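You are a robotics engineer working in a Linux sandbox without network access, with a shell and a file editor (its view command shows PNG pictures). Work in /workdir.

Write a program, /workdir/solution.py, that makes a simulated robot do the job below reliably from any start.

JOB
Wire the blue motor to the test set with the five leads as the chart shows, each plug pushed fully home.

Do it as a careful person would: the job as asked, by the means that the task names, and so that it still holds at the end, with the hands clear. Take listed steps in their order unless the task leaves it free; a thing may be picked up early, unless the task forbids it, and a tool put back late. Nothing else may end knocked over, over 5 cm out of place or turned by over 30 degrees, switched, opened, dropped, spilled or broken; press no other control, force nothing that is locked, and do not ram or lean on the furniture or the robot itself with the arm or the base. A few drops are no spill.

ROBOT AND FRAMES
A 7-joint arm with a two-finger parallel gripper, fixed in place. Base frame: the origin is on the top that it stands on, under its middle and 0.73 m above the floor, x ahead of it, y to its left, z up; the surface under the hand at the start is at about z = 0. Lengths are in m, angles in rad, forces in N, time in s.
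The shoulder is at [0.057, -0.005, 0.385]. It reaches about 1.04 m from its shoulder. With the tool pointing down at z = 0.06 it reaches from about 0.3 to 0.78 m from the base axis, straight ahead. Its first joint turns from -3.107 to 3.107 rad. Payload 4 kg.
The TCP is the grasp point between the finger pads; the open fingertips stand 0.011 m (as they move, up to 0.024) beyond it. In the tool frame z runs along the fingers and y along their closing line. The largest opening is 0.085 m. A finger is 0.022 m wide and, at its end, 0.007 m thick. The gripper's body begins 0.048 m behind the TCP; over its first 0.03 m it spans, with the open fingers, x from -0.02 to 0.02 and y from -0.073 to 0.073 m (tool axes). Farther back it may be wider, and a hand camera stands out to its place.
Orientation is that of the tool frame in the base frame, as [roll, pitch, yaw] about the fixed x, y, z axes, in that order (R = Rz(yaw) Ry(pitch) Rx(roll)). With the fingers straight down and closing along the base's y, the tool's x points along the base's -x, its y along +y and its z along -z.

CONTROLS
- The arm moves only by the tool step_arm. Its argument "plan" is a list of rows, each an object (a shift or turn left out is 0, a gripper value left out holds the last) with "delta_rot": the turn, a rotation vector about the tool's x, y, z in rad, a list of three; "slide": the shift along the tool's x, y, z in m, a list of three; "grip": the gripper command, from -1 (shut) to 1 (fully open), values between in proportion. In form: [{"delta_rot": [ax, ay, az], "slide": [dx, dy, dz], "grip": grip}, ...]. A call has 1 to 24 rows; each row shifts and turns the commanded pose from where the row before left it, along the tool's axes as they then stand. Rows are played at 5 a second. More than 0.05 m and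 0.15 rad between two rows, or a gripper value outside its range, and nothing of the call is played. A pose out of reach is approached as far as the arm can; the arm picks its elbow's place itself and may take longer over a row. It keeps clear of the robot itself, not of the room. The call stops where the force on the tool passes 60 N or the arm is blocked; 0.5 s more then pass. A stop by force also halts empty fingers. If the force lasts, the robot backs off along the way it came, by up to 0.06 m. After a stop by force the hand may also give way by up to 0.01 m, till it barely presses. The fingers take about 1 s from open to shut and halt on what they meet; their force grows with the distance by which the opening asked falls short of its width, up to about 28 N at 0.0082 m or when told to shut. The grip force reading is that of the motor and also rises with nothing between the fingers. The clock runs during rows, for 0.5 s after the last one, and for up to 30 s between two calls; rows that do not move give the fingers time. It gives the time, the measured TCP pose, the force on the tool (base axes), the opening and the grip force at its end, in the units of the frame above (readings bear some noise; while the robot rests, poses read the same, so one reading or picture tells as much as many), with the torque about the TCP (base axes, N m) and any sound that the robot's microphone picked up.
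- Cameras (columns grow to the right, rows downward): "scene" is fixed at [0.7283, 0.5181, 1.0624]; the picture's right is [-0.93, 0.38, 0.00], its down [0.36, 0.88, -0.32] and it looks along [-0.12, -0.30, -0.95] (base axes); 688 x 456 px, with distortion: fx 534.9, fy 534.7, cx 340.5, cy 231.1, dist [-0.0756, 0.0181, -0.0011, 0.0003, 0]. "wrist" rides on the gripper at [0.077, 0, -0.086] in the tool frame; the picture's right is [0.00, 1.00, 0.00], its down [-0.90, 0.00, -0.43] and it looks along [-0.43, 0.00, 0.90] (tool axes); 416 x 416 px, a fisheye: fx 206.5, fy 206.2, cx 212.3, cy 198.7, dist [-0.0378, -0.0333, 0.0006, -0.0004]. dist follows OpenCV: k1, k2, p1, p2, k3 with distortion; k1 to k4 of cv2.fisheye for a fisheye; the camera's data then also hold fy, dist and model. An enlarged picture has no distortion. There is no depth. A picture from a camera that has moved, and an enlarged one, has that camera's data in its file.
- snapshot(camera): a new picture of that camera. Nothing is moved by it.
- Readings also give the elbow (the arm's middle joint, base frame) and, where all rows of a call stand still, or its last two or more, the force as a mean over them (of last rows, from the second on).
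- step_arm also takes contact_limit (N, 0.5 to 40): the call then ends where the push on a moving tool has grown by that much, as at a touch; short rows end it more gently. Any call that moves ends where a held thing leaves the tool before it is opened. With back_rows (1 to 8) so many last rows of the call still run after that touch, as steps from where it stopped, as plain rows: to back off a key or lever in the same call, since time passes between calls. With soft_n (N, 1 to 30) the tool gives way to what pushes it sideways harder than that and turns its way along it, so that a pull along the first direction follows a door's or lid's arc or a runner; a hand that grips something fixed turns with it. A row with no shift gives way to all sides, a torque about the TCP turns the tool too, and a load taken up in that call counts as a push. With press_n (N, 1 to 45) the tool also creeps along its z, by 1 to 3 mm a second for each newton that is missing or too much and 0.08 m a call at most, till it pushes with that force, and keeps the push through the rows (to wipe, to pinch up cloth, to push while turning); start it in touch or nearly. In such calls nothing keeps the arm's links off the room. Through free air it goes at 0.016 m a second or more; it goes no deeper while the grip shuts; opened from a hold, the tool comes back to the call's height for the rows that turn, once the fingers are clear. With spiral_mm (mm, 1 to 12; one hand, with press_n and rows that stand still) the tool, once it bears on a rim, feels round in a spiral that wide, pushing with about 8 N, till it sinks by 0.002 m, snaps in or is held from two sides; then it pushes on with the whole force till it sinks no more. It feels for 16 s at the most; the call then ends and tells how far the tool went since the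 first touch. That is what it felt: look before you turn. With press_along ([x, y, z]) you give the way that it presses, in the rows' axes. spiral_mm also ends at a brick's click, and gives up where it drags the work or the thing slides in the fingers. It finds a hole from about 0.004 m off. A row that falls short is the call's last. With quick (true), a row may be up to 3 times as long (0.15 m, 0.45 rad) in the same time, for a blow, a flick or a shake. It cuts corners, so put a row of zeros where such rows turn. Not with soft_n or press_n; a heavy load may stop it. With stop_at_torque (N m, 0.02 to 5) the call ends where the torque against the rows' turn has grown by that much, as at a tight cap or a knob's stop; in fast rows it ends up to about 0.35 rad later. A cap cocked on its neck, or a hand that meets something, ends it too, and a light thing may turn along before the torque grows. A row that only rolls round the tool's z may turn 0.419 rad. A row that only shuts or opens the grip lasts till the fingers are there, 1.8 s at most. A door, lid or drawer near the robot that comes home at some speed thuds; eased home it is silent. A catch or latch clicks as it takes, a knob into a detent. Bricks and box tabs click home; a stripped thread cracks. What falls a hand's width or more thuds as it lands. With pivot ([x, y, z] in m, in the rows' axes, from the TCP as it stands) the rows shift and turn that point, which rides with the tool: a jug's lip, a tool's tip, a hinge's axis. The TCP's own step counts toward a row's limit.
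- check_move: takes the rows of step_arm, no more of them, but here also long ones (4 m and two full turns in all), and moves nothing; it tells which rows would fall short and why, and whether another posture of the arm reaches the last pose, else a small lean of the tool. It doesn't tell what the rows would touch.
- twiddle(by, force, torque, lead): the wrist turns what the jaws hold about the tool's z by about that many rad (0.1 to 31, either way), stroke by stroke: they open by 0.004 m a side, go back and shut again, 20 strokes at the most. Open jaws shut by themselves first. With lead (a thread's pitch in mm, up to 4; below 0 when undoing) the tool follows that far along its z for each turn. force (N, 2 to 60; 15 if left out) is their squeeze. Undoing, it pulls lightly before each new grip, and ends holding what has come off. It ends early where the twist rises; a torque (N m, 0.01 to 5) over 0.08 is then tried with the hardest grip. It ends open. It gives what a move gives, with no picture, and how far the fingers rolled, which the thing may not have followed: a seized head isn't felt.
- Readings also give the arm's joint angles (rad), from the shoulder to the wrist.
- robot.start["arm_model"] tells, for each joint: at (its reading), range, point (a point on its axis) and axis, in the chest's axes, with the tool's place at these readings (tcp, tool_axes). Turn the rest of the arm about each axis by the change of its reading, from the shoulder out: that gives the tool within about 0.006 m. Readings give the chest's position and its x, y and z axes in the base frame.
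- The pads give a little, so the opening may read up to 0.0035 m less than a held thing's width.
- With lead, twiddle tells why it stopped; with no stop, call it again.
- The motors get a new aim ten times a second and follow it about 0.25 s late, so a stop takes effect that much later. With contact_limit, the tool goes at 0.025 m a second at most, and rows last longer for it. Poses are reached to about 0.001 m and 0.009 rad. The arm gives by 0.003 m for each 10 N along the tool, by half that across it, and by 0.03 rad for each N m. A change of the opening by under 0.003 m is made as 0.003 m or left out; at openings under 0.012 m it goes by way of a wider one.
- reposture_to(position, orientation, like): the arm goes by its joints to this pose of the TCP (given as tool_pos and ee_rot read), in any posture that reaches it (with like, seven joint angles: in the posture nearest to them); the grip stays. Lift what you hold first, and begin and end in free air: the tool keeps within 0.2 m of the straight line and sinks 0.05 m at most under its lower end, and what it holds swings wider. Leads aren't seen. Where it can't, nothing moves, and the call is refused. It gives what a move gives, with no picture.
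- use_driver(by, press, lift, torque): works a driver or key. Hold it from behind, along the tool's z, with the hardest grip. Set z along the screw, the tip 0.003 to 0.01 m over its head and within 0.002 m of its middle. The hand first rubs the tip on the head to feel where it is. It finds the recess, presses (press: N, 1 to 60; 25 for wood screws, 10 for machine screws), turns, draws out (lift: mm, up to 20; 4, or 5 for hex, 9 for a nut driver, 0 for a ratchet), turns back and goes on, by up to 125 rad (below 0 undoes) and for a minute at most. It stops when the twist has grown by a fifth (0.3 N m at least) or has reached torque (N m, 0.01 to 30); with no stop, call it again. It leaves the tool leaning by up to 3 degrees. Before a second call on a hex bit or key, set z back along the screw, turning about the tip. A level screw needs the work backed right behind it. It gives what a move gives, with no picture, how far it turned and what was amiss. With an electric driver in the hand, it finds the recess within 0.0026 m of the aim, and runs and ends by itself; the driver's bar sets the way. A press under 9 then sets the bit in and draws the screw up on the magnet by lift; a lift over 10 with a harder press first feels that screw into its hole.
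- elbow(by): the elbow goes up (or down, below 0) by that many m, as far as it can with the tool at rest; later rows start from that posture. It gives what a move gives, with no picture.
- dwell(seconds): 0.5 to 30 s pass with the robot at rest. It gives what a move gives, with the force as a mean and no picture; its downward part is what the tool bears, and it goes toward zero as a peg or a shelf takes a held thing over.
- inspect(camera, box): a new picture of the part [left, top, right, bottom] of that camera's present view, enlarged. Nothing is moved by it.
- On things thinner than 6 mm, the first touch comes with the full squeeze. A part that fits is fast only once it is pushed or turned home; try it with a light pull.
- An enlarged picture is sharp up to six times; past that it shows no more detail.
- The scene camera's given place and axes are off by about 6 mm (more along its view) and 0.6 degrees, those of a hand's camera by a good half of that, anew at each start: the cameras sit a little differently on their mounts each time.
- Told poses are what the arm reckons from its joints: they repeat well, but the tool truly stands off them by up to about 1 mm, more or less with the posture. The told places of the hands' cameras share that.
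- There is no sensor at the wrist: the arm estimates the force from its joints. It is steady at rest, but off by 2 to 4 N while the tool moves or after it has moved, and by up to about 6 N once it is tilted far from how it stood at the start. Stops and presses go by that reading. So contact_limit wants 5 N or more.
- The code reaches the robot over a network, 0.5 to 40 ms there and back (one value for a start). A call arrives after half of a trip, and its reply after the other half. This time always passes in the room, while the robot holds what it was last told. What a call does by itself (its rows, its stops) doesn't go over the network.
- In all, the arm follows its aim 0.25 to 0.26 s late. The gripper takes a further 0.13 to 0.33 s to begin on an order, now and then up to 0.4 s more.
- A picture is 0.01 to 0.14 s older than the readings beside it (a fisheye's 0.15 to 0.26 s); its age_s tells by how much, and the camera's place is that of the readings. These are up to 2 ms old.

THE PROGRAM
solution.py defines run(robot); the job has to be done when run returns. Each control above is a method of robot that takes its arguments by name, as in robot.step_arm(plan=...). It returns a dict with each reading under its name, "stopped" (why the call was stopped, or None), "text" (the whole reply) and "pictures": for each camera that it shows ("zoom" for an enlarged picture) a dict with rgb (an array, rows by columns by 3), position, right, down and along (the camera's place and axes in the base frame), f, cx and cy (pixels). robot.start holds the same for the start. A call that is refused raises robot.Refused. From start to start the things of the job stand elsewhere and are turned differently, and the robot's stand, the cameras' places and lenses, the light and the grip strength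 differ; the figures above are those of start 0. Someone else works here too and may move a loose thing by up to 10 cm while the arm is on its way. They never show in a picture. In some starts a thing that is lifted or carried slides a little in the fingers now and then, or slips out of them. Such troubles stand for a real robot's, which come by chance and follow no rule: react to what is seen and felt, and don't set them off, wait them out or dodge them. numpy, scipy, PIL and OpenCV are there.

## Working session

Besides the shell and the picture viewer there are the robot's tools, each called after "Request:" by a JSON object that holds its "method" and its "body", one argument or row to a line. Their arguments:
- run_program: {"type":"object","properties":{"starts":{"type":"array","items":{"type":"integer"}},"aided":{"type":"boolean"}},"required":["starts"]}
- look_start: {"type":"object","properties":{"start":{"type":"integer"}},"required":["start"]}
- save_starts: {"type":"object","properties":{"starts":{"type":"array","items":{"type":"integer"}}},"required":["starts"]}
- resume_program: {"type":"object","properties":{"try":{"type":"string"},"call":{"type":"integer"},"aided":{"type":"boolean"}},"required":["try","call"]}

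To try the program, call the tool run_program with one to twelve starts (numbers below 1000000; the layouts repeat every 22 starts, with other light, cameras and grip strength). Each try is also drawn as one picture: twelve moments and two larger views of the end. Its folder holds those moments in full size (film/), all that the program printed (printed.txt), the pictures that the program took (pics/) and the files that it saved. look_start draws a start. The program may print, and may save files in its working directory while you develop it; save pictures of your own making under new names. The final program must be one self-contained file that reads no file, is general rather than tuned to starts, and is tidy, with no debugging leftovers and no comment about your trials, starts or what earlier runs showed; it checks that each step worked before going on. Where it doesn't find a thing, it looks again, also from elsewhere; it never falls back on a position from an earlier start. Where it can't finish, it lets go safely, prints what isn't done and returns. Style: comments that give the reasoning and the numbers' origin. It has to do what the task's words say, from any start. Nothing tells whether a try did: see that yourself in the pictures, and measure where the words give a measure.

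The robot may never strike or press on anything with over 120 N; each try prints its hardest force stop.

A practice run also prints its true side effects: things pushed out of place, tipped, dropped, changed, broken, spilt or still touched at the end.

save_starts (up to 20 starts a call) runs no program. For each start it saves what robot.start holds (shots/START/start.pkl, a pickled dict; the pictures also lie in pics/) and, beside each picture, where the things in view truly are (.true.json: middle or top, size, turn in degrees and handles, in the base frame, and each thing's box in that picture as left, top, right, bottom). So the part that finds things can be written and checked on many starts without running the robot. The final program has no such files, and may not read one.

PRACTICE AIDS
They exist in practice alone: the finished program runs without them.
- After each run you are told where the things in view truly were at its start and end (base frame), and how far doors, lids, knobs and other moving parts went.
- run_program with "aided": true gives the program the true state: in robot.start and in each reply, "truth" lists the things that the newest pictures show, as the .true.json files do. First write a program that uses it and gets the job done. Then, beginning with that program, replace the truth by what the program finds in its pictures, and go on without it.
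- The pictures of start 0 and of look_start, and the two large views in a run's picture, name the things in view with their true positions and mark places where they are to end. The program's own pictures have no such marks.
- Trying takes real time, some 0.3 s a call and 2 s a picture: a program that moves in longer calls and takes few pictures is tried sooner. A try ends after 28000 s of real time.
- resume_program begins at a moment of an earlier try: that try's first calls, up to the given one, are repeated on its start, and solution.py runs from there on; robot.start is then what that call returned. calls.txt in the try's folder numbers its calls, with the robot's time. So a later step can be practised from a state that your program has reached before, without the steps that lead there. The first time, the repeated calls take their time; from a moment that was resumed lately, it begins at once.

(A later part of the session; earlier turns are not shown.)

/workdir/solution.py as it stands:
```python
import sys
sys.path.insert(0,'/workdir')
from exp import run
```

```bash
cd /workdir && ls && cat exp.py && cat final.sh stub.sh && wc -l src/*.py
```

```text
__pycache__
build.sh
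close_eval.py
coll.py
dbg.sh
dev.py
ed.py
ev.sh
exp.py
fake.py
final.sh
hand.py
held_eval.py
held_set.py
ins.py
jumps.py
lay.py
lib.py
mont.py
ortho.py
ov.py
pics
pics.py
pin_eval.py
plan_test.py
rec.py
res.py
rough.py
rp.py
runs
sh.py
shots
shots.py
show.py
sol.py
solution.py
src
src_ctx13
src_ctx7
src_ctx8
start0
stub.sh
sub.py
summ.py
sw.py
t.py
t2.py
t3.py
t4.py
t5.py
tops.py
trap.py
trap_peel.py
trap_sling.py
v
zs.py
from sol import *
from rec import *
import glob,json
np.set_printoptions(precision=4,suppress=True,linewidth=200)
def shot(c,centre,half=.25):
    p=Picture(c.robot.start['pictures']['scene'],np.eye(4))
    px=p.project(centre+np.array([(x,y,z) for x in(-half,half) for y in(-.14,.14) for z in(0,.1)]))
    lo=np.maximum(px.min(0),0);hi=np.minimum(px.max(0),(687,455))
    c.robot.inspect(camera='scene',box=np.r_[lo,hi].astype(int).tolist())
class W(Job):
    def debug(s,tag,*a):
        a=list(a)
        if tag=='shot': return shot(s,s.test_set.pose[:3,3]*(1,1,0)+s.bench[:3,1]*.07)
        if tag=='prop': return out('DBG prop',a[0])
        if len(a)>1 and getattr(a[-1],'shape',0)==(4,4):
            if tag=='over': d=(inverse(a[-2])@a[-1])[:3,3]
            else: d=a[-1][:3,3]-a[-2][:3,3]
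            a[-2:]=[np.round(d*1000,1)]
        if a and isinstance(a[0],dict): a[0]=[round(float(v),3) for v in a[0].values()]
        out('DBG',tag,*a)
        if tag=='=====' and s.robot.n>s.cut: raise Cut()
    cut=150
class Cut(Exception): pass
def resumed(rb,run,n,cls=W):
    rb.start=pickle.load(open(f'/workdir/runs/{run}/start.pkl','rb'));now=rb.last;rb.n=n
    pickle.dump(rb.start,open('start.pkl','wb'))
    f=[f for f in sorted(glob.glob(f'/workdir/runs/{run}/rec/*.pkl')) if int(f[-8:-4])>n][0];st=pickle.load(open(f,'rb'))['state']
    c=cls(rb);c.arm.reading=now;c.mount=st['mount'];c.motor.pose=st['motor'];c.test_set.pose=st['test_set'];c.motor.wired,c.test_set.wired=st['wired'];c.set_bench(st['bench']);rb.job=c
    return c
def run(robot):
    rb=Rec(robot);c=None
    try:
        if robot.start['time_s']>0:
            import res;res.go(rb)
        else:
            c=W(rb);rb.job=c;n=int(os.getcwd().split('start')[-1])
            c.work()
    except Cut: pass
    finally:
        c=rb.job;out('DBG ===== END',len(c.motor.wired)+len(c.test_set.wired),'t',rb.last['time_s'],'real',round(time.time()-rb.t0))
#!/bin/bash
# the program without its development hooks
cd /workdir; ./build.sh
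python - <<'PY'
import re
s=open('sol.py').read()
s=s.replace("\n    def debug(self, *a):\n        pass\n","")
s=re.sub(r"(?m)^ *self\.debug\(.*\n","",s)
assert 'debug' not in s
compile(s,'solution.py','exec')
open('solution.py','w').write(s)
print(len(s.splitlines()),'lines')
PY
#!/bin/bash
cd /workdir; ./build.sh; printf "import sys\nsys.path.insert(0,'/workdir')\nfrom exp import run\n" > solution.py
   464 src/a_base.py
   215 src/b_see.py
   256 src/c_plugs.py
   255 src/d_job.py
   634 src/e_job.py
   276 src/f_job.py
  2100 total
```

```bash
cd /workdir && cat src/f_job.py
```

```text
# ---------------------------------------------------------------- a lead that runs under a device

# In the motor's frame: where its shaft is gripped, and what it tips over when that is raised:
# the rear edge of its feet and then, from 5.4 degrees on, the rim of its fan cover.
SHAFT, TOE, HEEL = np.array([(-0.105, 0, -0.0785), (0.052, 0, -0.138), (0.105, 0, -0.133)])
OFF_SHAFT = frame((0, 0, -0.028))
TOE_PITCH = rad(5.4)
HIGH_PITCH = rad(16)    # the feet clear a cable by 0.005 m
LOW_PITCH = rad(7.5)    # they just clear the bench, and the fan cover leans less toward the test set
SWING = rad(48)         # takes all of the front foot behind the line of the motor's axis, or nearly

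# Out of a grip on its body a plug slips at 29 N.  With the pads on the cable behind it, it is a stopper.
STOPPER_GRIPS = [Grip(BODY + TAPER + 0.006, 0.015, rad(tilt), flip=True) for tilt in (48, 40)]


def about(point, vector):
    return frame(point) @ frame(rotation=turn(vector)) @ frame(-point)


def tipped(pitch, swing):
    """The motor's motion, in its own frame, as its shaft is raised and swung toward the back."""
    on_toes = about(TOE, (0, min(pitch, TOE_PITCH), 0))
    heel, more = apply(on_toes, HEEL), max(0.0, pitch - TOE_PITCH)
    # On its rim it can roll; rolled back till the far foot touches, the near one is twice as high.
    rolled = frame((0, (HEEL - SHAFT)[2] * more, 0)) @ about(SHAFT, (more, 0, 0))
    return about(heel, UP * swing) @ about(heel, (0, more, 0)) @ on_toes @ rolled


class Job(Wiring):
    def pinned(self):
        """The colour of a lead that runs between the motor's feet, where no plug can pass; or None."""
        for plug in self.overlook(*self.lookouts(self.motor)[0]):
            pieces = list(self.overview.cable(plug))
            u, v, _ = apply(inverse(self.motor.pose), (pieces[-1][1] if pieces else plug).pose[:3, 3])
            # A cable that goes round the feet keeps 0.05 m or more from the motor's axis.
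            if -0.125 < u < 0 and abs(v) < 0.04:
                return plug.colour
        return None

    def lifts(self, swing, top):
        """Ways to tip the motor to the pitch `top` and set it down turned by the swing, or else by most of it.

        Each is the turn and the tool's poses.  The motor is too heavy to lift, but its shaft
        end weighs 22 N.  The hand comes from the front, so that one finger lies under the
        shaft, and leans over the motor, away from the robot's stand.
        """
        others = STAND + self.backdrop + self.test_set.boxes() + self.test_set.plug_boxes() + [BENCH]
        # The stand's box is 0.008 m too large; some of that is kept in hand for the way back.
        room = -0.005 if swing > 0 else -0.008
        # Roll toward the front, lean, and the shaft's depth between the pads; all clear the terminal box.
        for part, (roll, lean, depth) in itertools.product((1.0, 0.9, 0.8, 0.7), ((55, 10, 0.02), (52, 10, 0.016))):
            rotation = turn([-rad(roll), 0, 0]) @ hand_rotation(np.pi, rad(lean))
            grip = frame(SHAFT - rotation @ (0, 0, TIP_Z - depth), rotation)
            pitches = [0, TOE_PITCH / 2, *np.linspace(TOE_PITCH, top, 3)]
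            stages = [*((pitch, 0) for pitch in pitches), *((top, turned) for turned in np.linspace(0, part * swing, 4)),
                      *((pitch, part * swing) for pitch in pitches[-2::-1])]
            way = [self.motor.pose @ tipped(*stage) @ grip for stage in stages]
            # Aloft the hand leans farther over the motor, or the wrist would pass too near to the shoulder.
            leaning = frame(rotation=rotation.T @ turn([0, rad(18), 0]) @ rotation)
            first, last = way[0] @ OFF_SHAFT, way[-1] @ OFF_SHAFT
            way = [aloft(first @ leaning), first, *way, last, aloft(last @ leaning)]
            if hand_clearance(others, in_steps(way[0], way, step=0.015), 0.013).min() > room:
                yield way, part * swing

    def swing_motor(self, swing, pitch):
        """Raise the motor by its shaft, turn it about its fan cover, and see where it stands."""
        arm = self.arm
        self.rise()
        arm.open_to(0.028)
        lift = next((lift for lift in self.lifts(swing, pitch) if arm.travel(lift[0], self.obstacles() + [BENCH])), None)
        if not lift:
            raise Trouble("the motor's shaft is out of reach")
        (above, before, grip, *way, _, beyond), turned = lift
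        self.debug("lift", np.degrees(turned).round(), np.degrees(np.arccos(-grip[2, 2])).round())
        arm.move([before])
        if arm.attempt([grip], step=0.005, contact_limit=10):
            arm.open_to(0)
            # The arm sags by 0.012 m under the load, so each stage is aimed from where the last ended.
            for pose in way:
                if arm.gap > 0.008:     # the shaft is 0.012 m thick
                    arm.attempt([pose], step=0.005, angle=0.03)
                    self.debug("stage", np.round((arm.pose[:3, 3] - pose[:3, 3]) * 1000).astype(int), np.round(arm.force).astype(int), arm.gap, arm.reading["stopped"] or "")
            self.debug("set down", arm.force.tolist(), arm.gap)
            arm.open_to(0.028)
            self.motor.pose, above = self.motor.pose @ tipped(0, turned), beyond
            self.test_set.may_have_moved = True     # the fan cover can brush it
        arm.attempt([arm.pose @ OFF_SHAFT, above], step=0.015)
        self.find_again(self.motor)

    def turn_motor(self, yaw, pitch):
        """Turn the motor till its axis has that bearing."""
        for _ in range(3):
            swing = wrap(yaw - bearing(self.motor.pose[:3, 0]))
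            self.debug("=====", "turn", np.degrees(swing).round(), self.motor.pose[:3, 3].round(4))
            if abs(swing) < rad(7):
                return
            self.trouble_in(self.swing_motor, swing, pitch)

    def free_lead(self):
        """If the motor stands over a lead: turn it off that, wire the lead, and turn it back."""
        colour, yaw = self.pinned(), bearing(self.motor.pose[:3, 0])
        if colour:
            self.turn_motor(yaw + SWING, HIGH_PITCH)
            self.wire_lead(colour)
            self.turn_motor(yaw, LOW_PITCH)

    def footing(self):
        """The frame on the bench under the middle of the test set."""
        return flat_frame(*self.test_set.pose[:2, 3], 0.0, bearing(self.test_set.pose[:3, 0]))

    def is_propped(self):
        """Whether the test set stands on a cable.  That raises its middle by 0.003 m, and it is measured to 0.001 m."""
        return self.test_set.pose[2, 3] > SET_HEIGHT + 0.0019

    def prop(self):
        """The colour of the lead whose cable is last seen nearest to the test set's long axis."""
        def distance(plug):
            pieces = [plug] + [piece for _, piece in self.overview.cable(plug)]
            u, v, _ = apply(inverse(self.footing()), [piece.pose[:3, 3] for piece in pieces]).T
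            return np.hypot(np.maximum(np.abs(u) - 0.12, 0), v).min()

        plugs = self.overlook(0.16, self.on_bench(self.test_set.pose[:3, 3])[1], -np.pi / 2)
        if not plugs:
            raise Trouble("no lead is to be seen beside the test set")
        self.debug("prop", {plug.colour: distance(plug).round(3) for plug in plugs}, 0)
        return min(plugs, key=distance).colour

    def arcs(self, plug):
        """Ways to swing a plug to the front, about the place where its cable goes under the test set.

        Each is the grip, the tool's poses, and the way in which the cable runs out at each.
        """
        base = self.footing()
        u, v, _ = apply(inverse(base), plug.middle)
        root = apply(base, (0.12 * np.sign(u), np.clip(v, 0.0, 0.05), 0))
        radius, first = np.linalg.norm(plug.middle - root), bearing(plug.middle - root)
        # It goes 0.06 m past the corner, and high enough to pass over other plugs.
        swings = np.linspace(0, wrap(bearing(base[:3, 1]) + np.sign(u) * 0.06 / radius - first), 7)
        outs = np.c_[np.cos(first + swings), np.sin(first + swings), 0 * swings]
        points = root + outs * radius + UP * (plug.middle[2] + 0.012)
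        for grip in BODY_GRIPS:
            if ((grip.floor or grip.lands_free(plug)) and not grip.is_crossed(plug)
                    and not self.has_missed(grip.pose(plug.pose)) and self.is_feasible(grip, plug, 0.002)):
                for share in (0.8, 0.5, 0.2):
                    way = [shifted(about(plug.middle, UP * share * swing) @ grip.pose(plug.pose), point - plug.middle)
                           for swing, point in zip(swings, points)]
                    if hand_clearance(self.obstacles(), in_steps(way[0], way, step=0.015), 0.013).min() > 0.002:
                        yield grip, way, outs

    def peel(self, plug, force):
        """Take a plug and work its cable round the test set's corner, to the front.  Returns its pose in the hand."""
        arm = self.arm
        for grip, way, outs in self.arcs(plug):
            if arm.travel(self.descent(grip, plug.pose)[0] + way, self.obstacles() + [BENCH]):
                break
        else:
            raise Trouble(f"the {plug.colour} plug can't be swung to the front")
        self.debug("peel", vars(grip), np.degrees(apart(way[0], way[-1])[1]).round())
        held = self.pick_up(self.look_again(plug, grip), grip)
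        self.carry(way[:1])
        for before, pose, out in zip(way, way[1:], outs[1:]):
            pose = shifted(pose, (arm.pose[:3, 3] - before[:3, 3]) * (1, 1, 0))
            arm.attempt([pose], step=0.008, press_n=force, press_along=(arm.pose[:3, :3].T @ out).tolist())
            self.trail.append(shifted(arm.pose, -0.008 * out))
            self.debug("peeled", (apply(inverse(self.footing()), (arm.pose @ held)[:3, 3]) * 1000).round().astype(int), arm.force.round().astype(int), arm.gap)
        return held

    def lay_down(self):
        self.lower(shifted(self.arm.pose, -UP * 0.014))
        self.let_go()

    def swing_back(self, colour, held):
        """Go back along the arc to where the cable behind the plug comes down on bare bench."""
        arc = in_steps(self.trail[-1], self.trail[-2:0:-1], step=0.004)
        stretches = np.array([apply(pose @ held, STOPPER_GRIPS[0].along()[:, None] * UP) for pose in arc])
        v = self.on_bench(stretches[:, 0])[:, 1]
        # The place has to be well on the bench, and leave the hand room before the motor.
        bare = self.overview.bare_radius(stretches, colour).min(1) * (v < -0.075) * (v > -0.16)
        best = bare.argmax()
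        self.debug("back", bare.max().round(3), stretches[best, 0].round(3), v[best].round(3))
        self.arm.move(arc[best % 5:best + 1:5], step=0.025)

    def slings(self, plug):
        """Ways to draw a lead out from under the front of the test set: the grip, the way up and the way down.

        The test set weighs 60 N and would slide along with a level pull.  A steep one raises its
        front off the cable.  It leans toward the robot, as the outstretched arm lifts only 30 N.
        """
        base = self.footing()
        root = apply(base, (-0.04, 0.07, 0))
        for grip, toward, slope in itertools.product(STOPPER_GRIPS, bearing(base[:3, 0]) + rad([140, 160, 120]), rad([68, 63])):
            start = grip.pose(plug.pose)
            held = inverse(start) @ plug.pose
            # The tool stands 28 degrees off the pull, so that the plug bears on the pads' edge.
            rotation = hand_rotation(toward, np.pi / 2 + slope - rad(14))
            pull = hand_rotation(toward, np.pi / 2 + slope)[:, 2]
            up = [frame(root + length * pull + rotation @ (0, 0, grip.back), rotation) @ inverse(held) for length in (0.17, CABLE_LENGTH)]
            up = [shifted(start, UP * 0.03), *up]
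            for span in (0.5, 0.44):
                spot = lying_plug(*apply(self.bench, (-span, -0.11, 0))[:2], bearing(-self.bench[:3, 0]))
                down = [shifted(grip.pose(spot), UP * 0.1 - spot[:3, 2] * 0.06), shifted(grip.pose(spot), UP * 0.015), grip.pose(spot)]
                if hand_clearance(self.obstacles(), in_steps(up[0], up + down), 0.013).min() > 0.005:
                    yield grip, up, down

    def sling(self, plug):
        arm = self.arm
        for grip, up, down in self.slings(plug):
            if self.is_feasible(grip, plug) and arm.travel(self.descent(grip, plug.pose)[0] + up + down, self.obstacles() + [BENCH], 0.1):
                break
        else:
            raise Trouble(f"the {plug.colour} lead can't be drawn out")
        self.debug("sling", vars(grip), up[-1][:3, 3].round(2), down[-1][:3, 3].round(2))
        self.pick_up(self.look_again(plug, grip), grip, 2 * CABLE_RADIUS)
        self.carry(up[:2])
        # The cable slides at 32 N; more means that the other plug has jammed.
        for pose in in_steps(up[1], up[2:], step=0.05):
            self.trail.append(pose)
            is_free = arm.attempt([pose], step=0.005, contact_limit=40)
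            self.debug("slung", arm.pose[2, 3].round(3), arm.force.round().astype(int), arm.gap, arm.reading["stopped"] or "")
            self.debug("shot")
            if not is_free or np.linalg.norm(arm.force) > 40:
                raise Trouble(f"the {plug.colour} lead is caught under the test set")
        self.trail = down[::-1]
        arm.move(down[:-1], step=0.02, angle=0.08)
        self.lower(down[-1])
        self.let_go()

    def unprop(self):
        """Get the lead on which the test set stands out from under it."""
        colour = self.prop()
        # Drawn sideways a cable gives bit by bit, under less than the 12 N or so that turn the test set.
        self.peel(self.find_plug(colour, self.test_set), 7)
        self.lay_down()
        plug = self.find_plug(colour, self.motor)
        self.overlook(self.on_bench(self.motor.pose[:3, 3])[0], -0.13, -np.pi / 2)
        self.swing_back(colour, self.peel(plug, 11))
        self.lay_down()
        self.debug("shot")
        self.sling(self.find_plug(colour, self.motor))

    def unwired(self):
        return [f"{colour} lead to {socket} of the {device.name}" for colour, sockets in CHART.items()
                for device, socket in zip((self.test_set, self.motor), sockets) if socket not in device.wired]

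    def work(self):
        if all(self.trouble_in(self.survey) for _ in range(3)):
            return
        for _ in range(3):
            if self.is_propped():
                self.trouble_in(self.unprop)
                self.trouble_in(self.survey)
                self.debug("=====", "height", self.test_set.pose[:3, 3].round(4))
        for _ in range(2):
            self.trouble_in(self.free_lead)
            # Lead by lead: a cable that is fast at both ends can't be swept away by the next.
            for colour in CHART:
                self.wire_lead(colour)
            for device in self.devices:
                self.trouble_in(self.check_sockets, device)
            if not self.unwired():
                break
        self.rise()


def run(robot):
    job = Job(robot)
    try:
        job.work()
    except robot.Refused as refusal:
        print("The robot refused a call:", refusal)
        with contextlib.suppress(robot.Refused):
            job.recover()
    for connection in job.unwired():
        print("Not done:", connection)
```

```bash
cd /workdir && cat src/e_job.py
```

```text
# ---------------------------------------------------------------- the job

HOVER = 0.045           # height above a grip for the last look
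LOOK_GAP = 0.04         # the fingers leave the plug and its surroundings in view
ROOM = 0.004            # between hand and device, twice the error of their poses
HIGH = PIN + 0.095      # height above a seat at which the pin passes over the arches of seated cables
OVER = PIN + 0.06       # height above a seat from which the rings are measured
BACK_OFF = frame((0, 0, -0.04))     # along the fingers, this takes the pads off a seated plug


class Grip:
    """A way to take a lying plug, or a piece of its cable.

    The pads meet it `back` behind its front face, tilted by `tilt` toward the camera's
    side (the pin's, unless `flip`) and rolled by `roll` about the plug.  They open to
    `gap`, and their lowest corner comes down to `floor` above the bench.
    """

    def __init__(self, back, gap, tilt=np.pi / 2 - SLANT, roll=0.0, flip=False, floor=0.0):
        self.back, self.gap, self.tilt, self.roll, self.flip, self.floor = back, gap, tilt, roll, flip, floor

    def pose(self, plug):
        sink = (plug[2, 3] - self.floor - (self.gap / 2 + PAD_THICK) * abs(np.sin(self.roll))) / np.cos(self.roll)
        # The plug's axis cuts a chord off the pad's lowest corner; its middle is the grip point.
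        slope = np.tan(max(self.tilt, 1e-3))
        ahead = (min(sink / slope, 2 * PAD_HALF) - sink * slope) / 2
        point = np.array([-PAD_HALF, 0, TIP_Z]) + turn([0, -self.tilt, 0]) @ (ahead, 0, -sink)
        rotation = turn(plug[:3, 2] * self.roll) @ hand_rotation(bearing(plug[:3, 2]) + np.pi * self.flip, self.tilt)
        return frame(apply(plug, (0, 0, -self.back)) - rotation @ point, rotation)

    def along(self):
        """The stretch of the plug beside which the pads are lower than a cable's top."""
        reach = 0.0055 if self.tilt > 0.5 else PAD_HALF
        return -self.back + np.linspace(-reach, reach, 12)

    def lands_free(self, plug):
        """Whether the pads come down on bare bench, and shut without catching a cable."""
        across = np.arange(plug.pose[2, 3] + 0.0025, self.gap / 2 + PAD_THICK + 0.0005, 0.001)
        return plug.view.clutter(plug.pose, np.r_[across, -across], self.along(), but=plug.colour) < 0.85

    def is_crossed(self, plug):
        """Whether another cable lies across the plug just there."""
        return plug.view.clutter(plug.pose, (-0.003, 0.0, 0.003), self.along(), but=plug.colour) > 0.85


# Grips from which a plug can go straight into its socket.  Nearer than 0.018 m to the
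# front the pads would meet the panel, farther than 0.024 m they would leave the body.
FINE_GRIPS = [Grip(back, gap) for gap in (0.022, 0.018) for back in (0.021, 0.024, 0.018)]
# Grips that only serve to move a plug to a bare spot, the best first.  A tilt adds reach,
# a roll leans the hand off a device, and a floor keeps the pads above cables.
TILTS = ((0, False), (20, False), (0, True), (20, True), (35, False), (10, False), (48, False), (35, True))
BODY_GRIPS = [Grip(back, 0.018, rad(tilt), rad(roll), flip, floor)
              for rolls, floor in (((0,), 0.0), ((12, -12), 0.0), ((0,), 0.0045))
              for tilt, flip in TILTS for back in (0.015, 0.023, 0.008) for roll in rolls if tilt <= 35 or not floor]
# A hand that stands askew to the plug gets past a corner.  The plug is then 0.028 m across,
# and the pads either turn it straight or hold it by its ends.
ASKEW = rad(30)
ASKEW_GRIPS = [Grip(0.012, 0.034, rad(tilt), rad(roll)) for tilt, roll in ((0, 0), (20, 0), (12, 0), (30, 0), (0, 12), (0, -12))]
CABLE_GRIPS = [Grip(0.0, 0.013, rad(tilt), flip=flip) for tilt, flip in TILTS[:5]]


class Wiring(Cell):
    def __init__(self, robot):
        super().__init__(robot)
        self.trail = []         # while a lead is held: the poses that lead back to where it lay
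        self.misses = []        # tool poses of grips that didn't work

    def has_missed(self, pose):
        return any(distance < 0.007 and angle < 0.2 for distance, angle in (apart(pose, miss) for miss in self.misses))

    def tether_allows(self, colour, points, length):
        """Whether the points are in reach of that much cable from the lead's seated plug, if it has one."""
        tops = [apply(device.socket(name), UP * (BODY + TAPER)) for device in self.devices
                for name, wired in device.wired.items() if wired == colour]
        # The bends at both ends and round the devices take up 0.08 m.
        return np.all([np.linalg.norm(points - top, axis=-1) < length - 0.08 for top in tops], axis=0)

    def is_overhung(self, points):
        """Whether wired leads hang over the points.  They would close over a hand there, and hook it as it rose."""
        u, v, _ = self.on_bench(points).T
        motor, test_set = (self.on_bench(device.pose[:3, 3]) for device in self.devices)
        return (bool(set(self.motor.wired.values()) & set(self.test_set.wired.values()))
                & (u > motor[0] - 0.03) & (u < test_set[0] + 0.03) & (v < max(motor[1], test_set[1]) + 0.15))

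    def is_fenced_in(self, plug):
        """Whether a wired lead is seen to pass before the plug, or within 0.025 m of it."""
        strip = self.bench @ frame(self.on_bench(plug.middle))
        points = apply(strip, list(itertools.product(np.arange(-0.025, 0.026, 0.002), np.arange(-0.025, 0.1, 0.002), [0])))
        return any(self.overview.picture.sample(points[None], self.overview.solid[colour])[0][self.overview.sees(points)].max(initial=0) > 0.5
                   for colour in set(self.motor.wired.values()) & set(self.test_set.wired.values()))

    def neighbours_clear(self, grip, plug):
        """The least distance from the hand, in the grip's pose, to other loose plugs."""
        boxes = [box for other in self.loose if np.linalg.norm(other.middle - plug[:3, 3]) < 0.15
                 for box in other.boxes()]
        return hand_clearance(boxes, [grip.pose(plug)], grip.gap).min() if boxes else 1.0

    def descent(self, grip, plug):
        """The way down to a grip and the hand's least distance to the devices on it."""
        pose = grip.pose(plug)
        way = [aloft(pose), shifted(pose, UP * HOVER), pose]
        boxes = self.obstacles()
        return way, min(hand_clearance(boxes, in_steps(way[0], way[1:2]), LOOK_GAP).min(),
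                        hand_clearance(boxes, in_steps(way[1], way[2:], step=0.015), grip.gap).min())

    def is_feasible(self, grip, piece, least=ROOM):
        way, room = self.descent(grip, piece.pose)
        return room > least and self.arm.best_merit(way, self.obstacles() + [BENCH]) > 0

    def seats(self, device, socket, held):
        """The plug's poses at home, with the tool's, in which the hand clears seated plugs.

        The hand always leans back: at the front or sides its camera would hook a cable.
        """
        for lean in rad([-90, -75, -105, -60, -120, -45]):
            home = device.socket(socket) @ frame(rotation=hand_rotation(lean, 0))
            seat = home @ inverse(held)
            way = in_steps(shifted(seat, UP * OVER), [seat, seat @ BACK_OFF], step=0.01)
            if hand_clearance(self.obstacles() + [BENCH], way, 0.02).min() > 0.001:
                yield lean, seat

    def sweep(self, device, seat):
        """Poses with the pin just clear of the panel, from behind the socket to before it.

        Seated cables arch over their neighbours, and would get pinched under a plug that
        came straight down.  Coming from behind, the plug pushes them away to the front.
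        """
        poses = [shifted(seat, UP * (PIN + 0.0015) + device.pose[:3, 1] * v) for v in (-0.025, -0.018, -0.01, 0, 0.009)]
        free = np.minimum(*(hand_clearance(self.obstacles(), [shifted(pose, UP * z) for pose in poses], 0.013)
                            for z in (0.0, OVER - PIN)))
        return [pose for pose, room in zip(poses, free) if room > 0.003] or poses[3:4]

    def run_in(self, device, seat):
        """The way to above a seat; the plug comes in from the front, trailing its cable."""
        front, behind = shifted(seat, UP * HIGH + device.pose[:3, 1] * 0.09), self.sweep(device, seat)[0]
        return [front, raised_to(behind, front[2, 3]), raised_to(behind, seat[2, 3] + OVER)]

    def carries(self, lift, device, seat, held):
        """Ways that begin with the poses of the lift and end above a seat."""
        front, *rest = self.run_in(device, seat)
        for swing, rise in ((0.5, 0.6), (0.2, 0.85), (0.0, 0.85), (0.2, 1.2)):
            middle = frame(blend(lift[-1], front, 0.6)[:3, 3], blend(lift[-1], front, swing)[:3, :3])
            middle[2, 3] = lift[-1][2, 3] + rise * (front[2, 3] - lift[-1][2, 3])
            way = [*lift, middle, front, *rest]
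            poses = in_steps(way[0], way[1:], step=0.02)
            tips = np.array([apply(pose @ held, (0, 0, PIN)) for pose in poses])
            if min(hand_clearance(self.obstacles(), poses, 0.013).min(), clearance(self.obstacles(), tips).min()) > 0.003:
                yield way

    def routes(self, grip, plug, device, socket, rearing=0.0):
        """Whole ways from a grip to the socket, each with the hand's lean there and the carry.

        The plug may first rear up by an angle.  A cable that lies across its own then slides
        off, instead of being scooped up by the arch that forms behind an upright plug.
        """
        start = grip.pose(plug)
        held = inverse(start) @ plug
        lift = [plug @ frame((up, 0, -back), turn([0, part * rearing, 0])) @ inverse(held)
                for up, back, part in (((0.015, 0, 0), (0.08, 0.01, 0.6), (0.16, 0.06, 1)) if rearing else [(0.03, 0, 0)])]
        for lean, seat in self.seats(device, socket, held):
            for carry in itertools.islice(self.carries(lift, device, seat, held), 2):
                yield [start] + carry + [self.sweep(device, seat)[0], seat, seat @ BACK_OFF], lean, carry

    def rearings(self, plug):
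        """The angles by which a plug may rear up, the best first; not where a cable would slide off the bench."""
        behind = np.arange(-0.15, -BODY, 0.002)
        is_overlaid = self.overview.clutter(plug.pose, np.linspace(-0.012, 0.012, 13), behind, but=plug.colour) > 0.5
        is_inland = self.on_bench(apply(plug.pose, behind[:, None] * UP))[:, 1].max() < -0.07
        return rad([25, 15, 0] if is_overlaid and is_inland else [0])

    def approach(self, lead_in, routes):
        """Go to the start of `lead_in` in a posture that does for it and one of the routes; returns that, or None."""
        for least in (0.55, 0.3, 0.0):
            for route in routes:
                if self.arm.travel(lead_in + route[0], self.obstacles() + [BENCH], least):
                    return route
        return None

    def take(self, plug, device, socket):
        """Take a plug where it lies, if it can go straight to its socket from there.

        Returns its pose in the hand, the hand's lean at the socket and the carry, or None.
        """
        def suits(grip):
            # A neighbour that is brushed by a millimetre just rolls aside.
            return (grip.lands_free(plug) and not grip.is_crossed(plug) and not self.has_missed(grip.pose(plug.pose))
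                    and self.neighbours_clear(grip, plug.pose) > -0.001 and self.descent(grip, plug.pose)[1] > 0.005)

        grip = next(filter(suits, FINE_GRIPS), None)
        for rearing in self.rearings(plug) if grip else ():
            route = self.approach(self.descent(grip, plug.pose)[0], list(self.routes(grip, plug.pose, device, socket, rearing)))
            if route:
                self.debug(*(("rear", np.degrees(rearing).round()) if rearing else ("rings",)))
                return self.pick_up(self.look_again(plug, grip), grip), *route[1:]
        self.debug("noroute" if grip else "nogrip", [(int(g.lands_free(plug)), int(g.is_crossed(plug)), round(1000 * self.neighbours_clear(g, plug.pose)), round(1000 * self.descent(g, plug.pose)[1])) for g in FINE_GRIPS[3:4]])
        return None

    def look_again(self, plug, grip):
        """From above the plug: go down till the camera is close, and return the plug's exact pose."""
        self.arm.open_to(LOOK_GAP)
        self.arm.move([shifted(grip.pose(plug.pose), UP * HOVER)])
        self.arm.rest()
        view = self.close_view(plug)
        pose = fit_outline(view.picture, plug.pose)
        if not view.shows_body(plug.colour, pose):
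            raise Trouble(f"the {plug.colour} plug is not where it was")
        return pose

    def shut_on(self, piece, grip, width=None):
        """From just above a plug or a piece of cable: go down and shut.  Returns its pose in the hand."""
        arm, pose = self.arm, grip.pose(piece)
        # A touch on the bench fixes the plug's depth in the pads better than the told pose does.
        arm.attempt([shifted(pose, -UP * (0.0 if grip.floor else 0.004))], step=0.004, contact_limit=7)
        if arm.pose[2, 3] - pose[2, 3] > 0.0028:
            raise Trouble("the fingers landed on something")
        arm.open_to(0)
        self.trail = [arm.pose]
        if not -0.002 < arm.gap - (width or 2 * piece[2, 3]) < (0.017 if grip in ASKEW_GRIPS else 0.002):
            raise Trouble("the fingers didn't get the lead alone")
        return inverse(pose) @ piece

    def pick_up(self, piece, grip, width=None):
        arm, pose = self.arm, grip.pose(piece)
        self.misses.append(pose)
        arm.open_to(grip.gap)
        arm.move([shifted(pose, UP * 0.03)])
        arm.settle_at(shifted(pose, UP * 0.016))
        held = self.shut_on(piece, grip, width)
        self.misses.pop()
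        return held

    def carry(self, way):
        self.trail += way
        self.arm.move(way, step=0.025, angle=0.1)

    def lower(self, pose):
        self.arm.attempt([shifted(pose, UP * 0.001)], step=0.005, contact_limit=7)

    def let_go(self):
        self.arm.open_to(min(self.arm.gap + 0.009, FULL_GAP))
        self.trail = []
        self.arm.attempt([shifted(self.arm.pose, UP * 0.03)], step=0.015)

    def bare_spots(self, plug, device, socket):
        """Poses near the plug from which it could go straight to its socket, the best first."""
        way_out = bearing(self.bench[:3, 0]) + (np.pi if device is self.motor else 0)
        shifts = np.arange(-0.2, 0.201, 0.01)
        trials = np.array(list(itertools.product(shifts, shifts, rad([0, 15, -15, 30, -30]))))
        fronts = apply(flat_frame(*plug.pose[:3, 3], way_out), trials * (1, 1, 0))
        pins = np.c_[np.cos(way_out + trials[:, 2]), np.sin(way_out + trials[:, 2]), np.zeros(len(trials))]
        # The pads need 0.02 m to each side of the body, the pin and the tail half as much.
        along, need = np.array([(0.012, 0.01), (-0.008, 0.017), (-0.02, 0.021), (-0.032, 0.019), (-0.05, 0.008)]).T
        points = fronts[:, None] + along[:, None] * pins[:, None]
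        spare = (self.overview.bare_radius(points, plug.colour) - need).min(1)
< truncated lines 257-384 >
...owards), np.zeros(len(towards))]
        corners = np.array([(x, y, TIP_Z) for x in (-PAD_HALF, PAD_HALF) for y in (-PAD_THICK, PAD_THICK)])
        # The hand shows its narrow side to what is in the way.  It draws the plug's middle
        # away from that, or else its front a longer way along it.
        for back, stroke, sides in ((0.02, 0.035, (180, 0)), (0.006, 0.065, (90, -90, 60, -60))):
            point = apply(plug.pose, (0, 0, -back)) * (1, 1, 0)
            gain = openness(point + stroke * outs) - openness(point)
            # A lean takes the hand off the obstacle, and a slant adds reach.
            for slant, i, lean, side, behind in itertools.product(
                    rad([0, 12, -12, 25, -25, 40, -40]), [i for i in np.argsort(-gain)[:5] if gain[i] > 0.015],
                    rad([0, 15, 30, 40]), rad(sides), (0.01, 0.013, 0.017, 0.022, 0.027)):
                rotation = turn(outs[i] * slant) @ turn(np.cross(UP, outs[i]) * lean) @ hand_rotation(towards[i] + side, 0)
                tips = corners @ rotation.T
                lead = tips @ (0.1 * outs[i] - UP)
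                corner = tips[lead > lead.max() - 0.001].mean(0)        # the lowest of the leading edge
                start = frame(point - behind * outs[i] - corner, rotation)
                way = [aloft(start), shifted(start, UP * 0.02), start, shifted(start, outs[i] * (behind + stroke))]
                if (hand_clearance(boxes, [start], 0.0).min() > 0.003
                        and hand_clearance(plug.boxes(), in_steps(way[1], way[2:3], step=0.004), 0.0).min() > 0.0015
                        and hand_clearance(boxes, in_steps(way[0], way, step=0.015), 0.0).min() > 0.003):
                    yield way

    def rake(self, plug):
        """Draw out a plug that lies too near to something for any grip; False if it doesn't, or can't be."""
        if any(self.is_feasible(grip, piece) for grip, piece, _ in self.body_holds(plug) if not grip.floor):
            return False
        arm = self.arm
        for way in self.rakes(plug):
            if not self.has_missed(way[2]) and arm.travel(way, self.obstacles() + [BENCH]):
                self.misses.append(way[2])
                arm.open_to(0)
                arm.move(way[1:2])
                arm.settle_at(way[1])
                arm.attempt([shifted(way[2], -UP * 0.003)], step=0.004, contact_limit=7)
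                height = arm.pose[2, 3] - way[2][2, 3]
                self.debug("rake", round(height, 4), self.on_bench(plug.middle)[:2].round(2).tolist())
                # It clears the bench by 0.001 m; if it has landed on the lead, it bears on that by as much.
                lift = UP * (height + (0.001 if height < 0.003 else -0.001))
                arm.attempt([shifted(pose, lift) for pose in way[2:]], step=0.005, contact_limit=15)
                return True
        return False

    def held_pose(self, meant):
        """The plug's pose in the hand as the camera sees it now, and how well that fits."""
        plug = self.arm.pose @ meant
        picture = self.enlarge(apply(plug, plug_patch((-0.012, 0.012), (-BODY - 0.014, PIN + 0.008))))
        plug, fit = fit_held(picture, plug)
        return inverse(self.arm.pose) @ plug, fit

    def remeasure(self, device, socket):
        """Correct the device's pose by its free rings, seen in the posture in which the plug goes in."""
        free = sorted(device.free_sockets(),
                      key=lambda name: np.linalg.norm(np.subtract(device.sockets[name], device.sockets[socket])))[:3]
        picture, rings = self.read_rings(device, 0.005, free)
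        if not rings and len(free) < 3:     # cables may hide the last ones; the pin will tell
            self.debug("norings")
            return
        slack = np.array([0.003, 0.003, 0.0005, 0.001, 0.001, 0.005])
        pose, misfit = fit_panel(picture, device, rings, slack) if rings else (None, np.inf)
        if misfit > 0.0004:
            device.may_have_moved = True
            raise Trouble(f"the sockets of the {device.name} are not where they were")
        self.debug("rings", list(rings), device.socket(socket), pose @ frame((*device.sockets[socket], 0)))
        device.pose = pose

    def enter(self, device, seat):
        """Put the pin into the hole, and tell whether it went in; `seat` is the tool's pose with the plug home."""
        arm, sweep = self.arm, self.sweep(device, seat)
        if not arm.attempt([shifted(sweep[0], UP * 0.004)], step=0.005, contact_limit=15):
            return False
        arm.attempt([sweep[0], sweep[-1]], step=0.005, contact_limit=8)
        # The hole takes a pin from 0.0015 m off, and the camera is least sure along its view, which
        # runs along v.  The pin hops from place to place, since dragging it would swing the plug.
        for u, v in ((0, 0), (0, 0.002), (0, -0.002), (0.0018, 0), (-0.0018, 0), (0, 0.004), (0, -0.004)):
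            over = shifted(seat, device.pose[:3, :3] @ (u, v, PIN + 0.002))
            arm.settle_at(over)
            # The pin slides in for 0.009 m against 6 N at most, so more force means it is on the rim.
            arm.attempt([shifted(over, -UP * 0.01)], step=0.002, contact_limit=10)
            depth = PIN + seat[2, 3] - arm.pose[2, 3]
            self.debug("hop", round(depth * 1000, 1))
            if depth > 0.003:
                return True
            arm.attempt([raised_to(arm.pose, over[2, 3])], step=0.004)
        return False

    def push_home(self):
        """Push the entered plug till its catch snaps, and tell whether it did."""
        arm, start = self.arm, self.arm.pose
        # The catch takes about 18 N, and the outstretched arm gives by up to 0.015 m under 30 N.
        arm.attempt([shifted(start, -UP * 0.032)], step=0.002, contact_limit=28)
        self.debug("push", "snap" in arm.sounds, round((arm.pose[2, 3] - start[2, 3]) * 1000, 1))
        # In giving, the arm also presses sideways, which can wedge the pin.  Small circles free it.
        for radius, force in ((0.001, 25), (0.0018, 28), (0.0012, 33)):
            if "snap" in arm.sounds or arm.pose[2, 3] < start[2, 3] - 0.014:
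                break
            circle = [shifted(arm.pose, radius * np.array([np.cos(part), np.sin(part), 0])) for part in rad(np.arange(0, 360, 45))]
            arm.play(arm.rows([arm.pose] + circle + [arm.pose]), press_n=force, press_along=(start[:3, :3].T @ -UP).tolist())
            self.debug("circle", "snap" in arm.sounds, round((arm.pose[2, 3] - start[2, 3]) * 1000, 1), arm.force.tolist())
        if "snap" not in arm.sounds:
            return False
        # At a stop the hand gives way, and can draw the plug back by 0.002 m.  So the last push
        # has no stop, and is eased off before the fingers open.
        for force in (20, 4):
            arm.play([{}] * 3, press_n=force, press_along=(start[:3, :3].T @ -UP).tolist())
            self.debug("pressed", round((arm.pose[2, 3] - start[2, 3]) * 1000, 1), round(arm.force[2]), arm.sounds.count("snap"))
        return True

    def draw_out(self, seat):
        """Draw the pin straight out; never so hard that the device, of 50 N, comes along."""
        arm = self.arm
        arm.attempt([shifted(arm.pose, UP * 0.002)], step=0.002)
        drawn = arm.attempt([raised_to(arm.pose, seat[2, 3] + PIN + 0.012)], step=0.003, contact_limit=30)
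        self.debug("drawn", drawn, arm.force.tolist(), arm.gap)
        return drawn and arm.gap > 0.011

    def leave_in(self, colour, device, socket):
        self.arm.open_to(0.022)
        self.trail, device.wired[socket] = [], colour
        self.arm.attempt([self.arm.pose @ BACK_OFF], step=0.02)

    def wire(self, colour, device, socket, meant, lean, carry):
        """Take the plug in the hand to its socket and push it home; `meant` is its pose in the hand."""
        arm = self.arm
        self.carry(carry)
        for _ in range(3):
            arm.rest()
            self.remeasure(device, socket)
            held, fit = self.held_pose(meant)
            self.debug("over", round(np.degrees(rotvec((inverse(meant) @ held)[:3, :3])[1]), 1), round(fit, 1), meant, held)
            # The hand makes up for the plug's swing, so that the pin goes in upright.
            seat = device.socket(socket) @ frame(rotation=hand_rotation(lean, 0)) @ inverse(held)
            # A plug with all its rims in sight fits by 4 or more.
            if fit < 2.5 or apart(meant, held)[1] > rad(15) or hand_clearance(self.obstacles(), [seat], 0.013).min() < -0.001:
                raise Trouble("the plug has slid in the fingers")
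            arm.sounds = ""
            has_snapped = self.enter(device, seat) and self.push_home()
            if has_snapped or not self.draw_out(seat):
                self.leave_in(colour, device, socket)
                if not has_snapped:     # either its catch holds it after all, or it has slipped out of the fingers
                    self.check_sockets(device)
                return
            arm.move([raised_to(arm.pose, carry[-1][2, 3]), carry[-1]], step=0.02)
        device.may_have_moved = True
        raise Trouble("the plug doesn't go home")

    def hauls(self, device, socket):
        """Ways to unplug a lead, lift it and lay it along the front of the bench, toward the other device.

        Each is the way to the grip, the way up, the way down, and what wire() needs to put the plug back.
        """
        outward = 1 if device is self.test_set else -1
        along, u = bearing(self.bench[:3, 0]), self.on_bench(device.pose[:3, 3])[0]
        for height, span, beyond, twist in itertools.product((0.58, 0.52), (0.61, 0.53), (0.1, 0.03, -0.04), rad([90, 60, 30])):
            # The loose plug touches down 0.09 m from the edge, clear of the wired leads.
            foot = apply(self.bench, (u + outward * beyond, -0.09, 0))
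            spot = lying_plug(*(foot - outward * span * self.bench[:3, 0])[:2], along + np.pi * (outward > 0))
            end = FINE_GRIPS[0].pose(spot)
            held = inverse(end) @ spot
            top = frame(foot + UP * height, hand_rotation(along - np.pi / 2 - outward * twist, 0)) @ inverse(held)
            down = [shifted(end, UP * 0.08 - spot[:3, 2] * 0.1), shifted(end, UP * 0.015 - spot[:3, 2] * 0.01), end]
            if hand_clearance(self.obstacles(), in_steps(top, down), 0.022).min() > 0.01:
                for lean, seat in self.seats(device, socket, held):
                    run_in = self.run_in(device, seat)
                    yield ([aloft(seat @ BACK_OFF), seat @ BACK_OFF, seat], [shifted(seat, UP * HIGH), run_in[0], top],
                           down, (held, lean, run_in))

    def lay_afresh(self, colour, device, socket):
        """Bring a lead's loose plug into the open by lifting the lead from its seated end till it dangles."""
        arm = self.arm
        self.rise()
        del device.wired[socket]
        hauls = [(sum(haul[:3], []), haul) for haul in self.hauls(device, socket)]
        haul = self.approach([], hauls)
        device.wired[socket] = colour
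        if not haul:
            raise Trouble(f"the {colour} lead can't be laid afresh")
        (_, before, seat), up, down, way_back = haul[1]
        arm.open_to(0.022)
        arm.move([before])
        arm.attempt([seat], step=0.005, contact_limit=12)
        arm.open_to(0)
        if abs(arm.gap - 2 * PLUG_RADIUS) > 0.002 or not self.draw_out(seat):
            self.leave_in(colour, device, socket)
            raise Trouble(f"the {colour} plug doesn't come out")
        del device.wired[socket]
        self.trail = down[::-1]
        # A free lead weighs under 1 N; the limit is set by the force reading's drift.
        if not arm.attempt(up, step=0.005, angle=0.02, contact_limit=14) and arm.gap > 0.011:
            self.wire(colour, device, socket, *way_back)
            raise Trouble(f"the {colour} lead is caught")
        arm.move(down[:-1], step=0.02, angle=0.08)
        self.lower(down[-1])
        self.let_go()

    def recover(self):
        """Take a lead that is still held back to where it lay, and free the hand."""
        arm = self.arm
        if self.trail and arm.gap > 0.002:
            trail = self.trail[:1] + in_steps(self.trail[0], self.trail[1:], step=0.01)
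            nearest = int(np.argmin([apart(arm.pose, pose)[0] for pose in trail]))
            if nearest < 2 or arm.attempt(trail[nearest - 1:0:-1], step=0.005, angle=0.03, contact_limit=18):
                self.lower(trail[0])
            self.let_go()
        self.trail = []
        self.rise()

    def connect(self, colour, device, socket, failures, is_last_resort):
        """One attempt to get a plug of that colour into the socket, or at least nearer to that."""
        if device.may_have_moved:
            self.find_again(device)
        plug = self.find_plug(colour, device)
        is_overhung = self.is_overhung(plug.middle)
        if is_overhung and self.is_fenced_in(plug) and not is_last_resort:
            raise OutOfReach(f"the {colour} plug lies under the wired leads")
        # An overhung plug is first moved into the open, unless its cable keeps drawing it back.
        taken = (not is_overhung or failures >= 3) and self.take(plug, device, socket)
        if not taken and not self.rake(plug):
            taken = self.take_aside(plug, device, socket)
        if taken:
            self.wire(colour, device, socket, *taken)

    def trouble_in(self, step, *arguments):
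        """Do a step.  If it goes wrong, free the hand and return the trouble; otherwise None."""
        try:
            step(*arguments)
        except Trouble as trouble:
            self.debug("TROUBLE", trouble)
            self.recover()
            return trouble
        return None

    def wire_lead(self, colour):
        # The test set comes first, as its lower panel takes up too little cable to drag the other plug.
        ends, failures, dead_ends = list(zip((self.test_set, self.motor), CHART[colour])), 0, 0
        for _ in range(18):
            open_ends = [(device, socket) for device, socket in ends if socket not in device.wired]
            if not open_ends or dead_ends >= 5:
                return
            self.debug("=====", colour, open_ends[0][0].name)
            trouble = self.trouble_in(self.connect, colour, *open_ends[0], failures, dead_ends >= 2)
            failures = 0 if open_ends[0][1] in open_ends[0][0].wired else failures + 1
            if isinstance(trouble, OutOfReach) or failures >= 7:
                failures, dead_ends = 0, dead_ends + 1
                if len(open_ends) == 1 and dead_ends < 5:
                    self.debug("afresh")
                    self.trouble_in(self.lay_afresh, colour, *next(end for end in ends if end not in open_ends))
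                # Either way the other end has the next turn.
                ends = open_ends[::-1] if len(open_ends) == 2 else ends

    def debug(self, *a):
        pass
```

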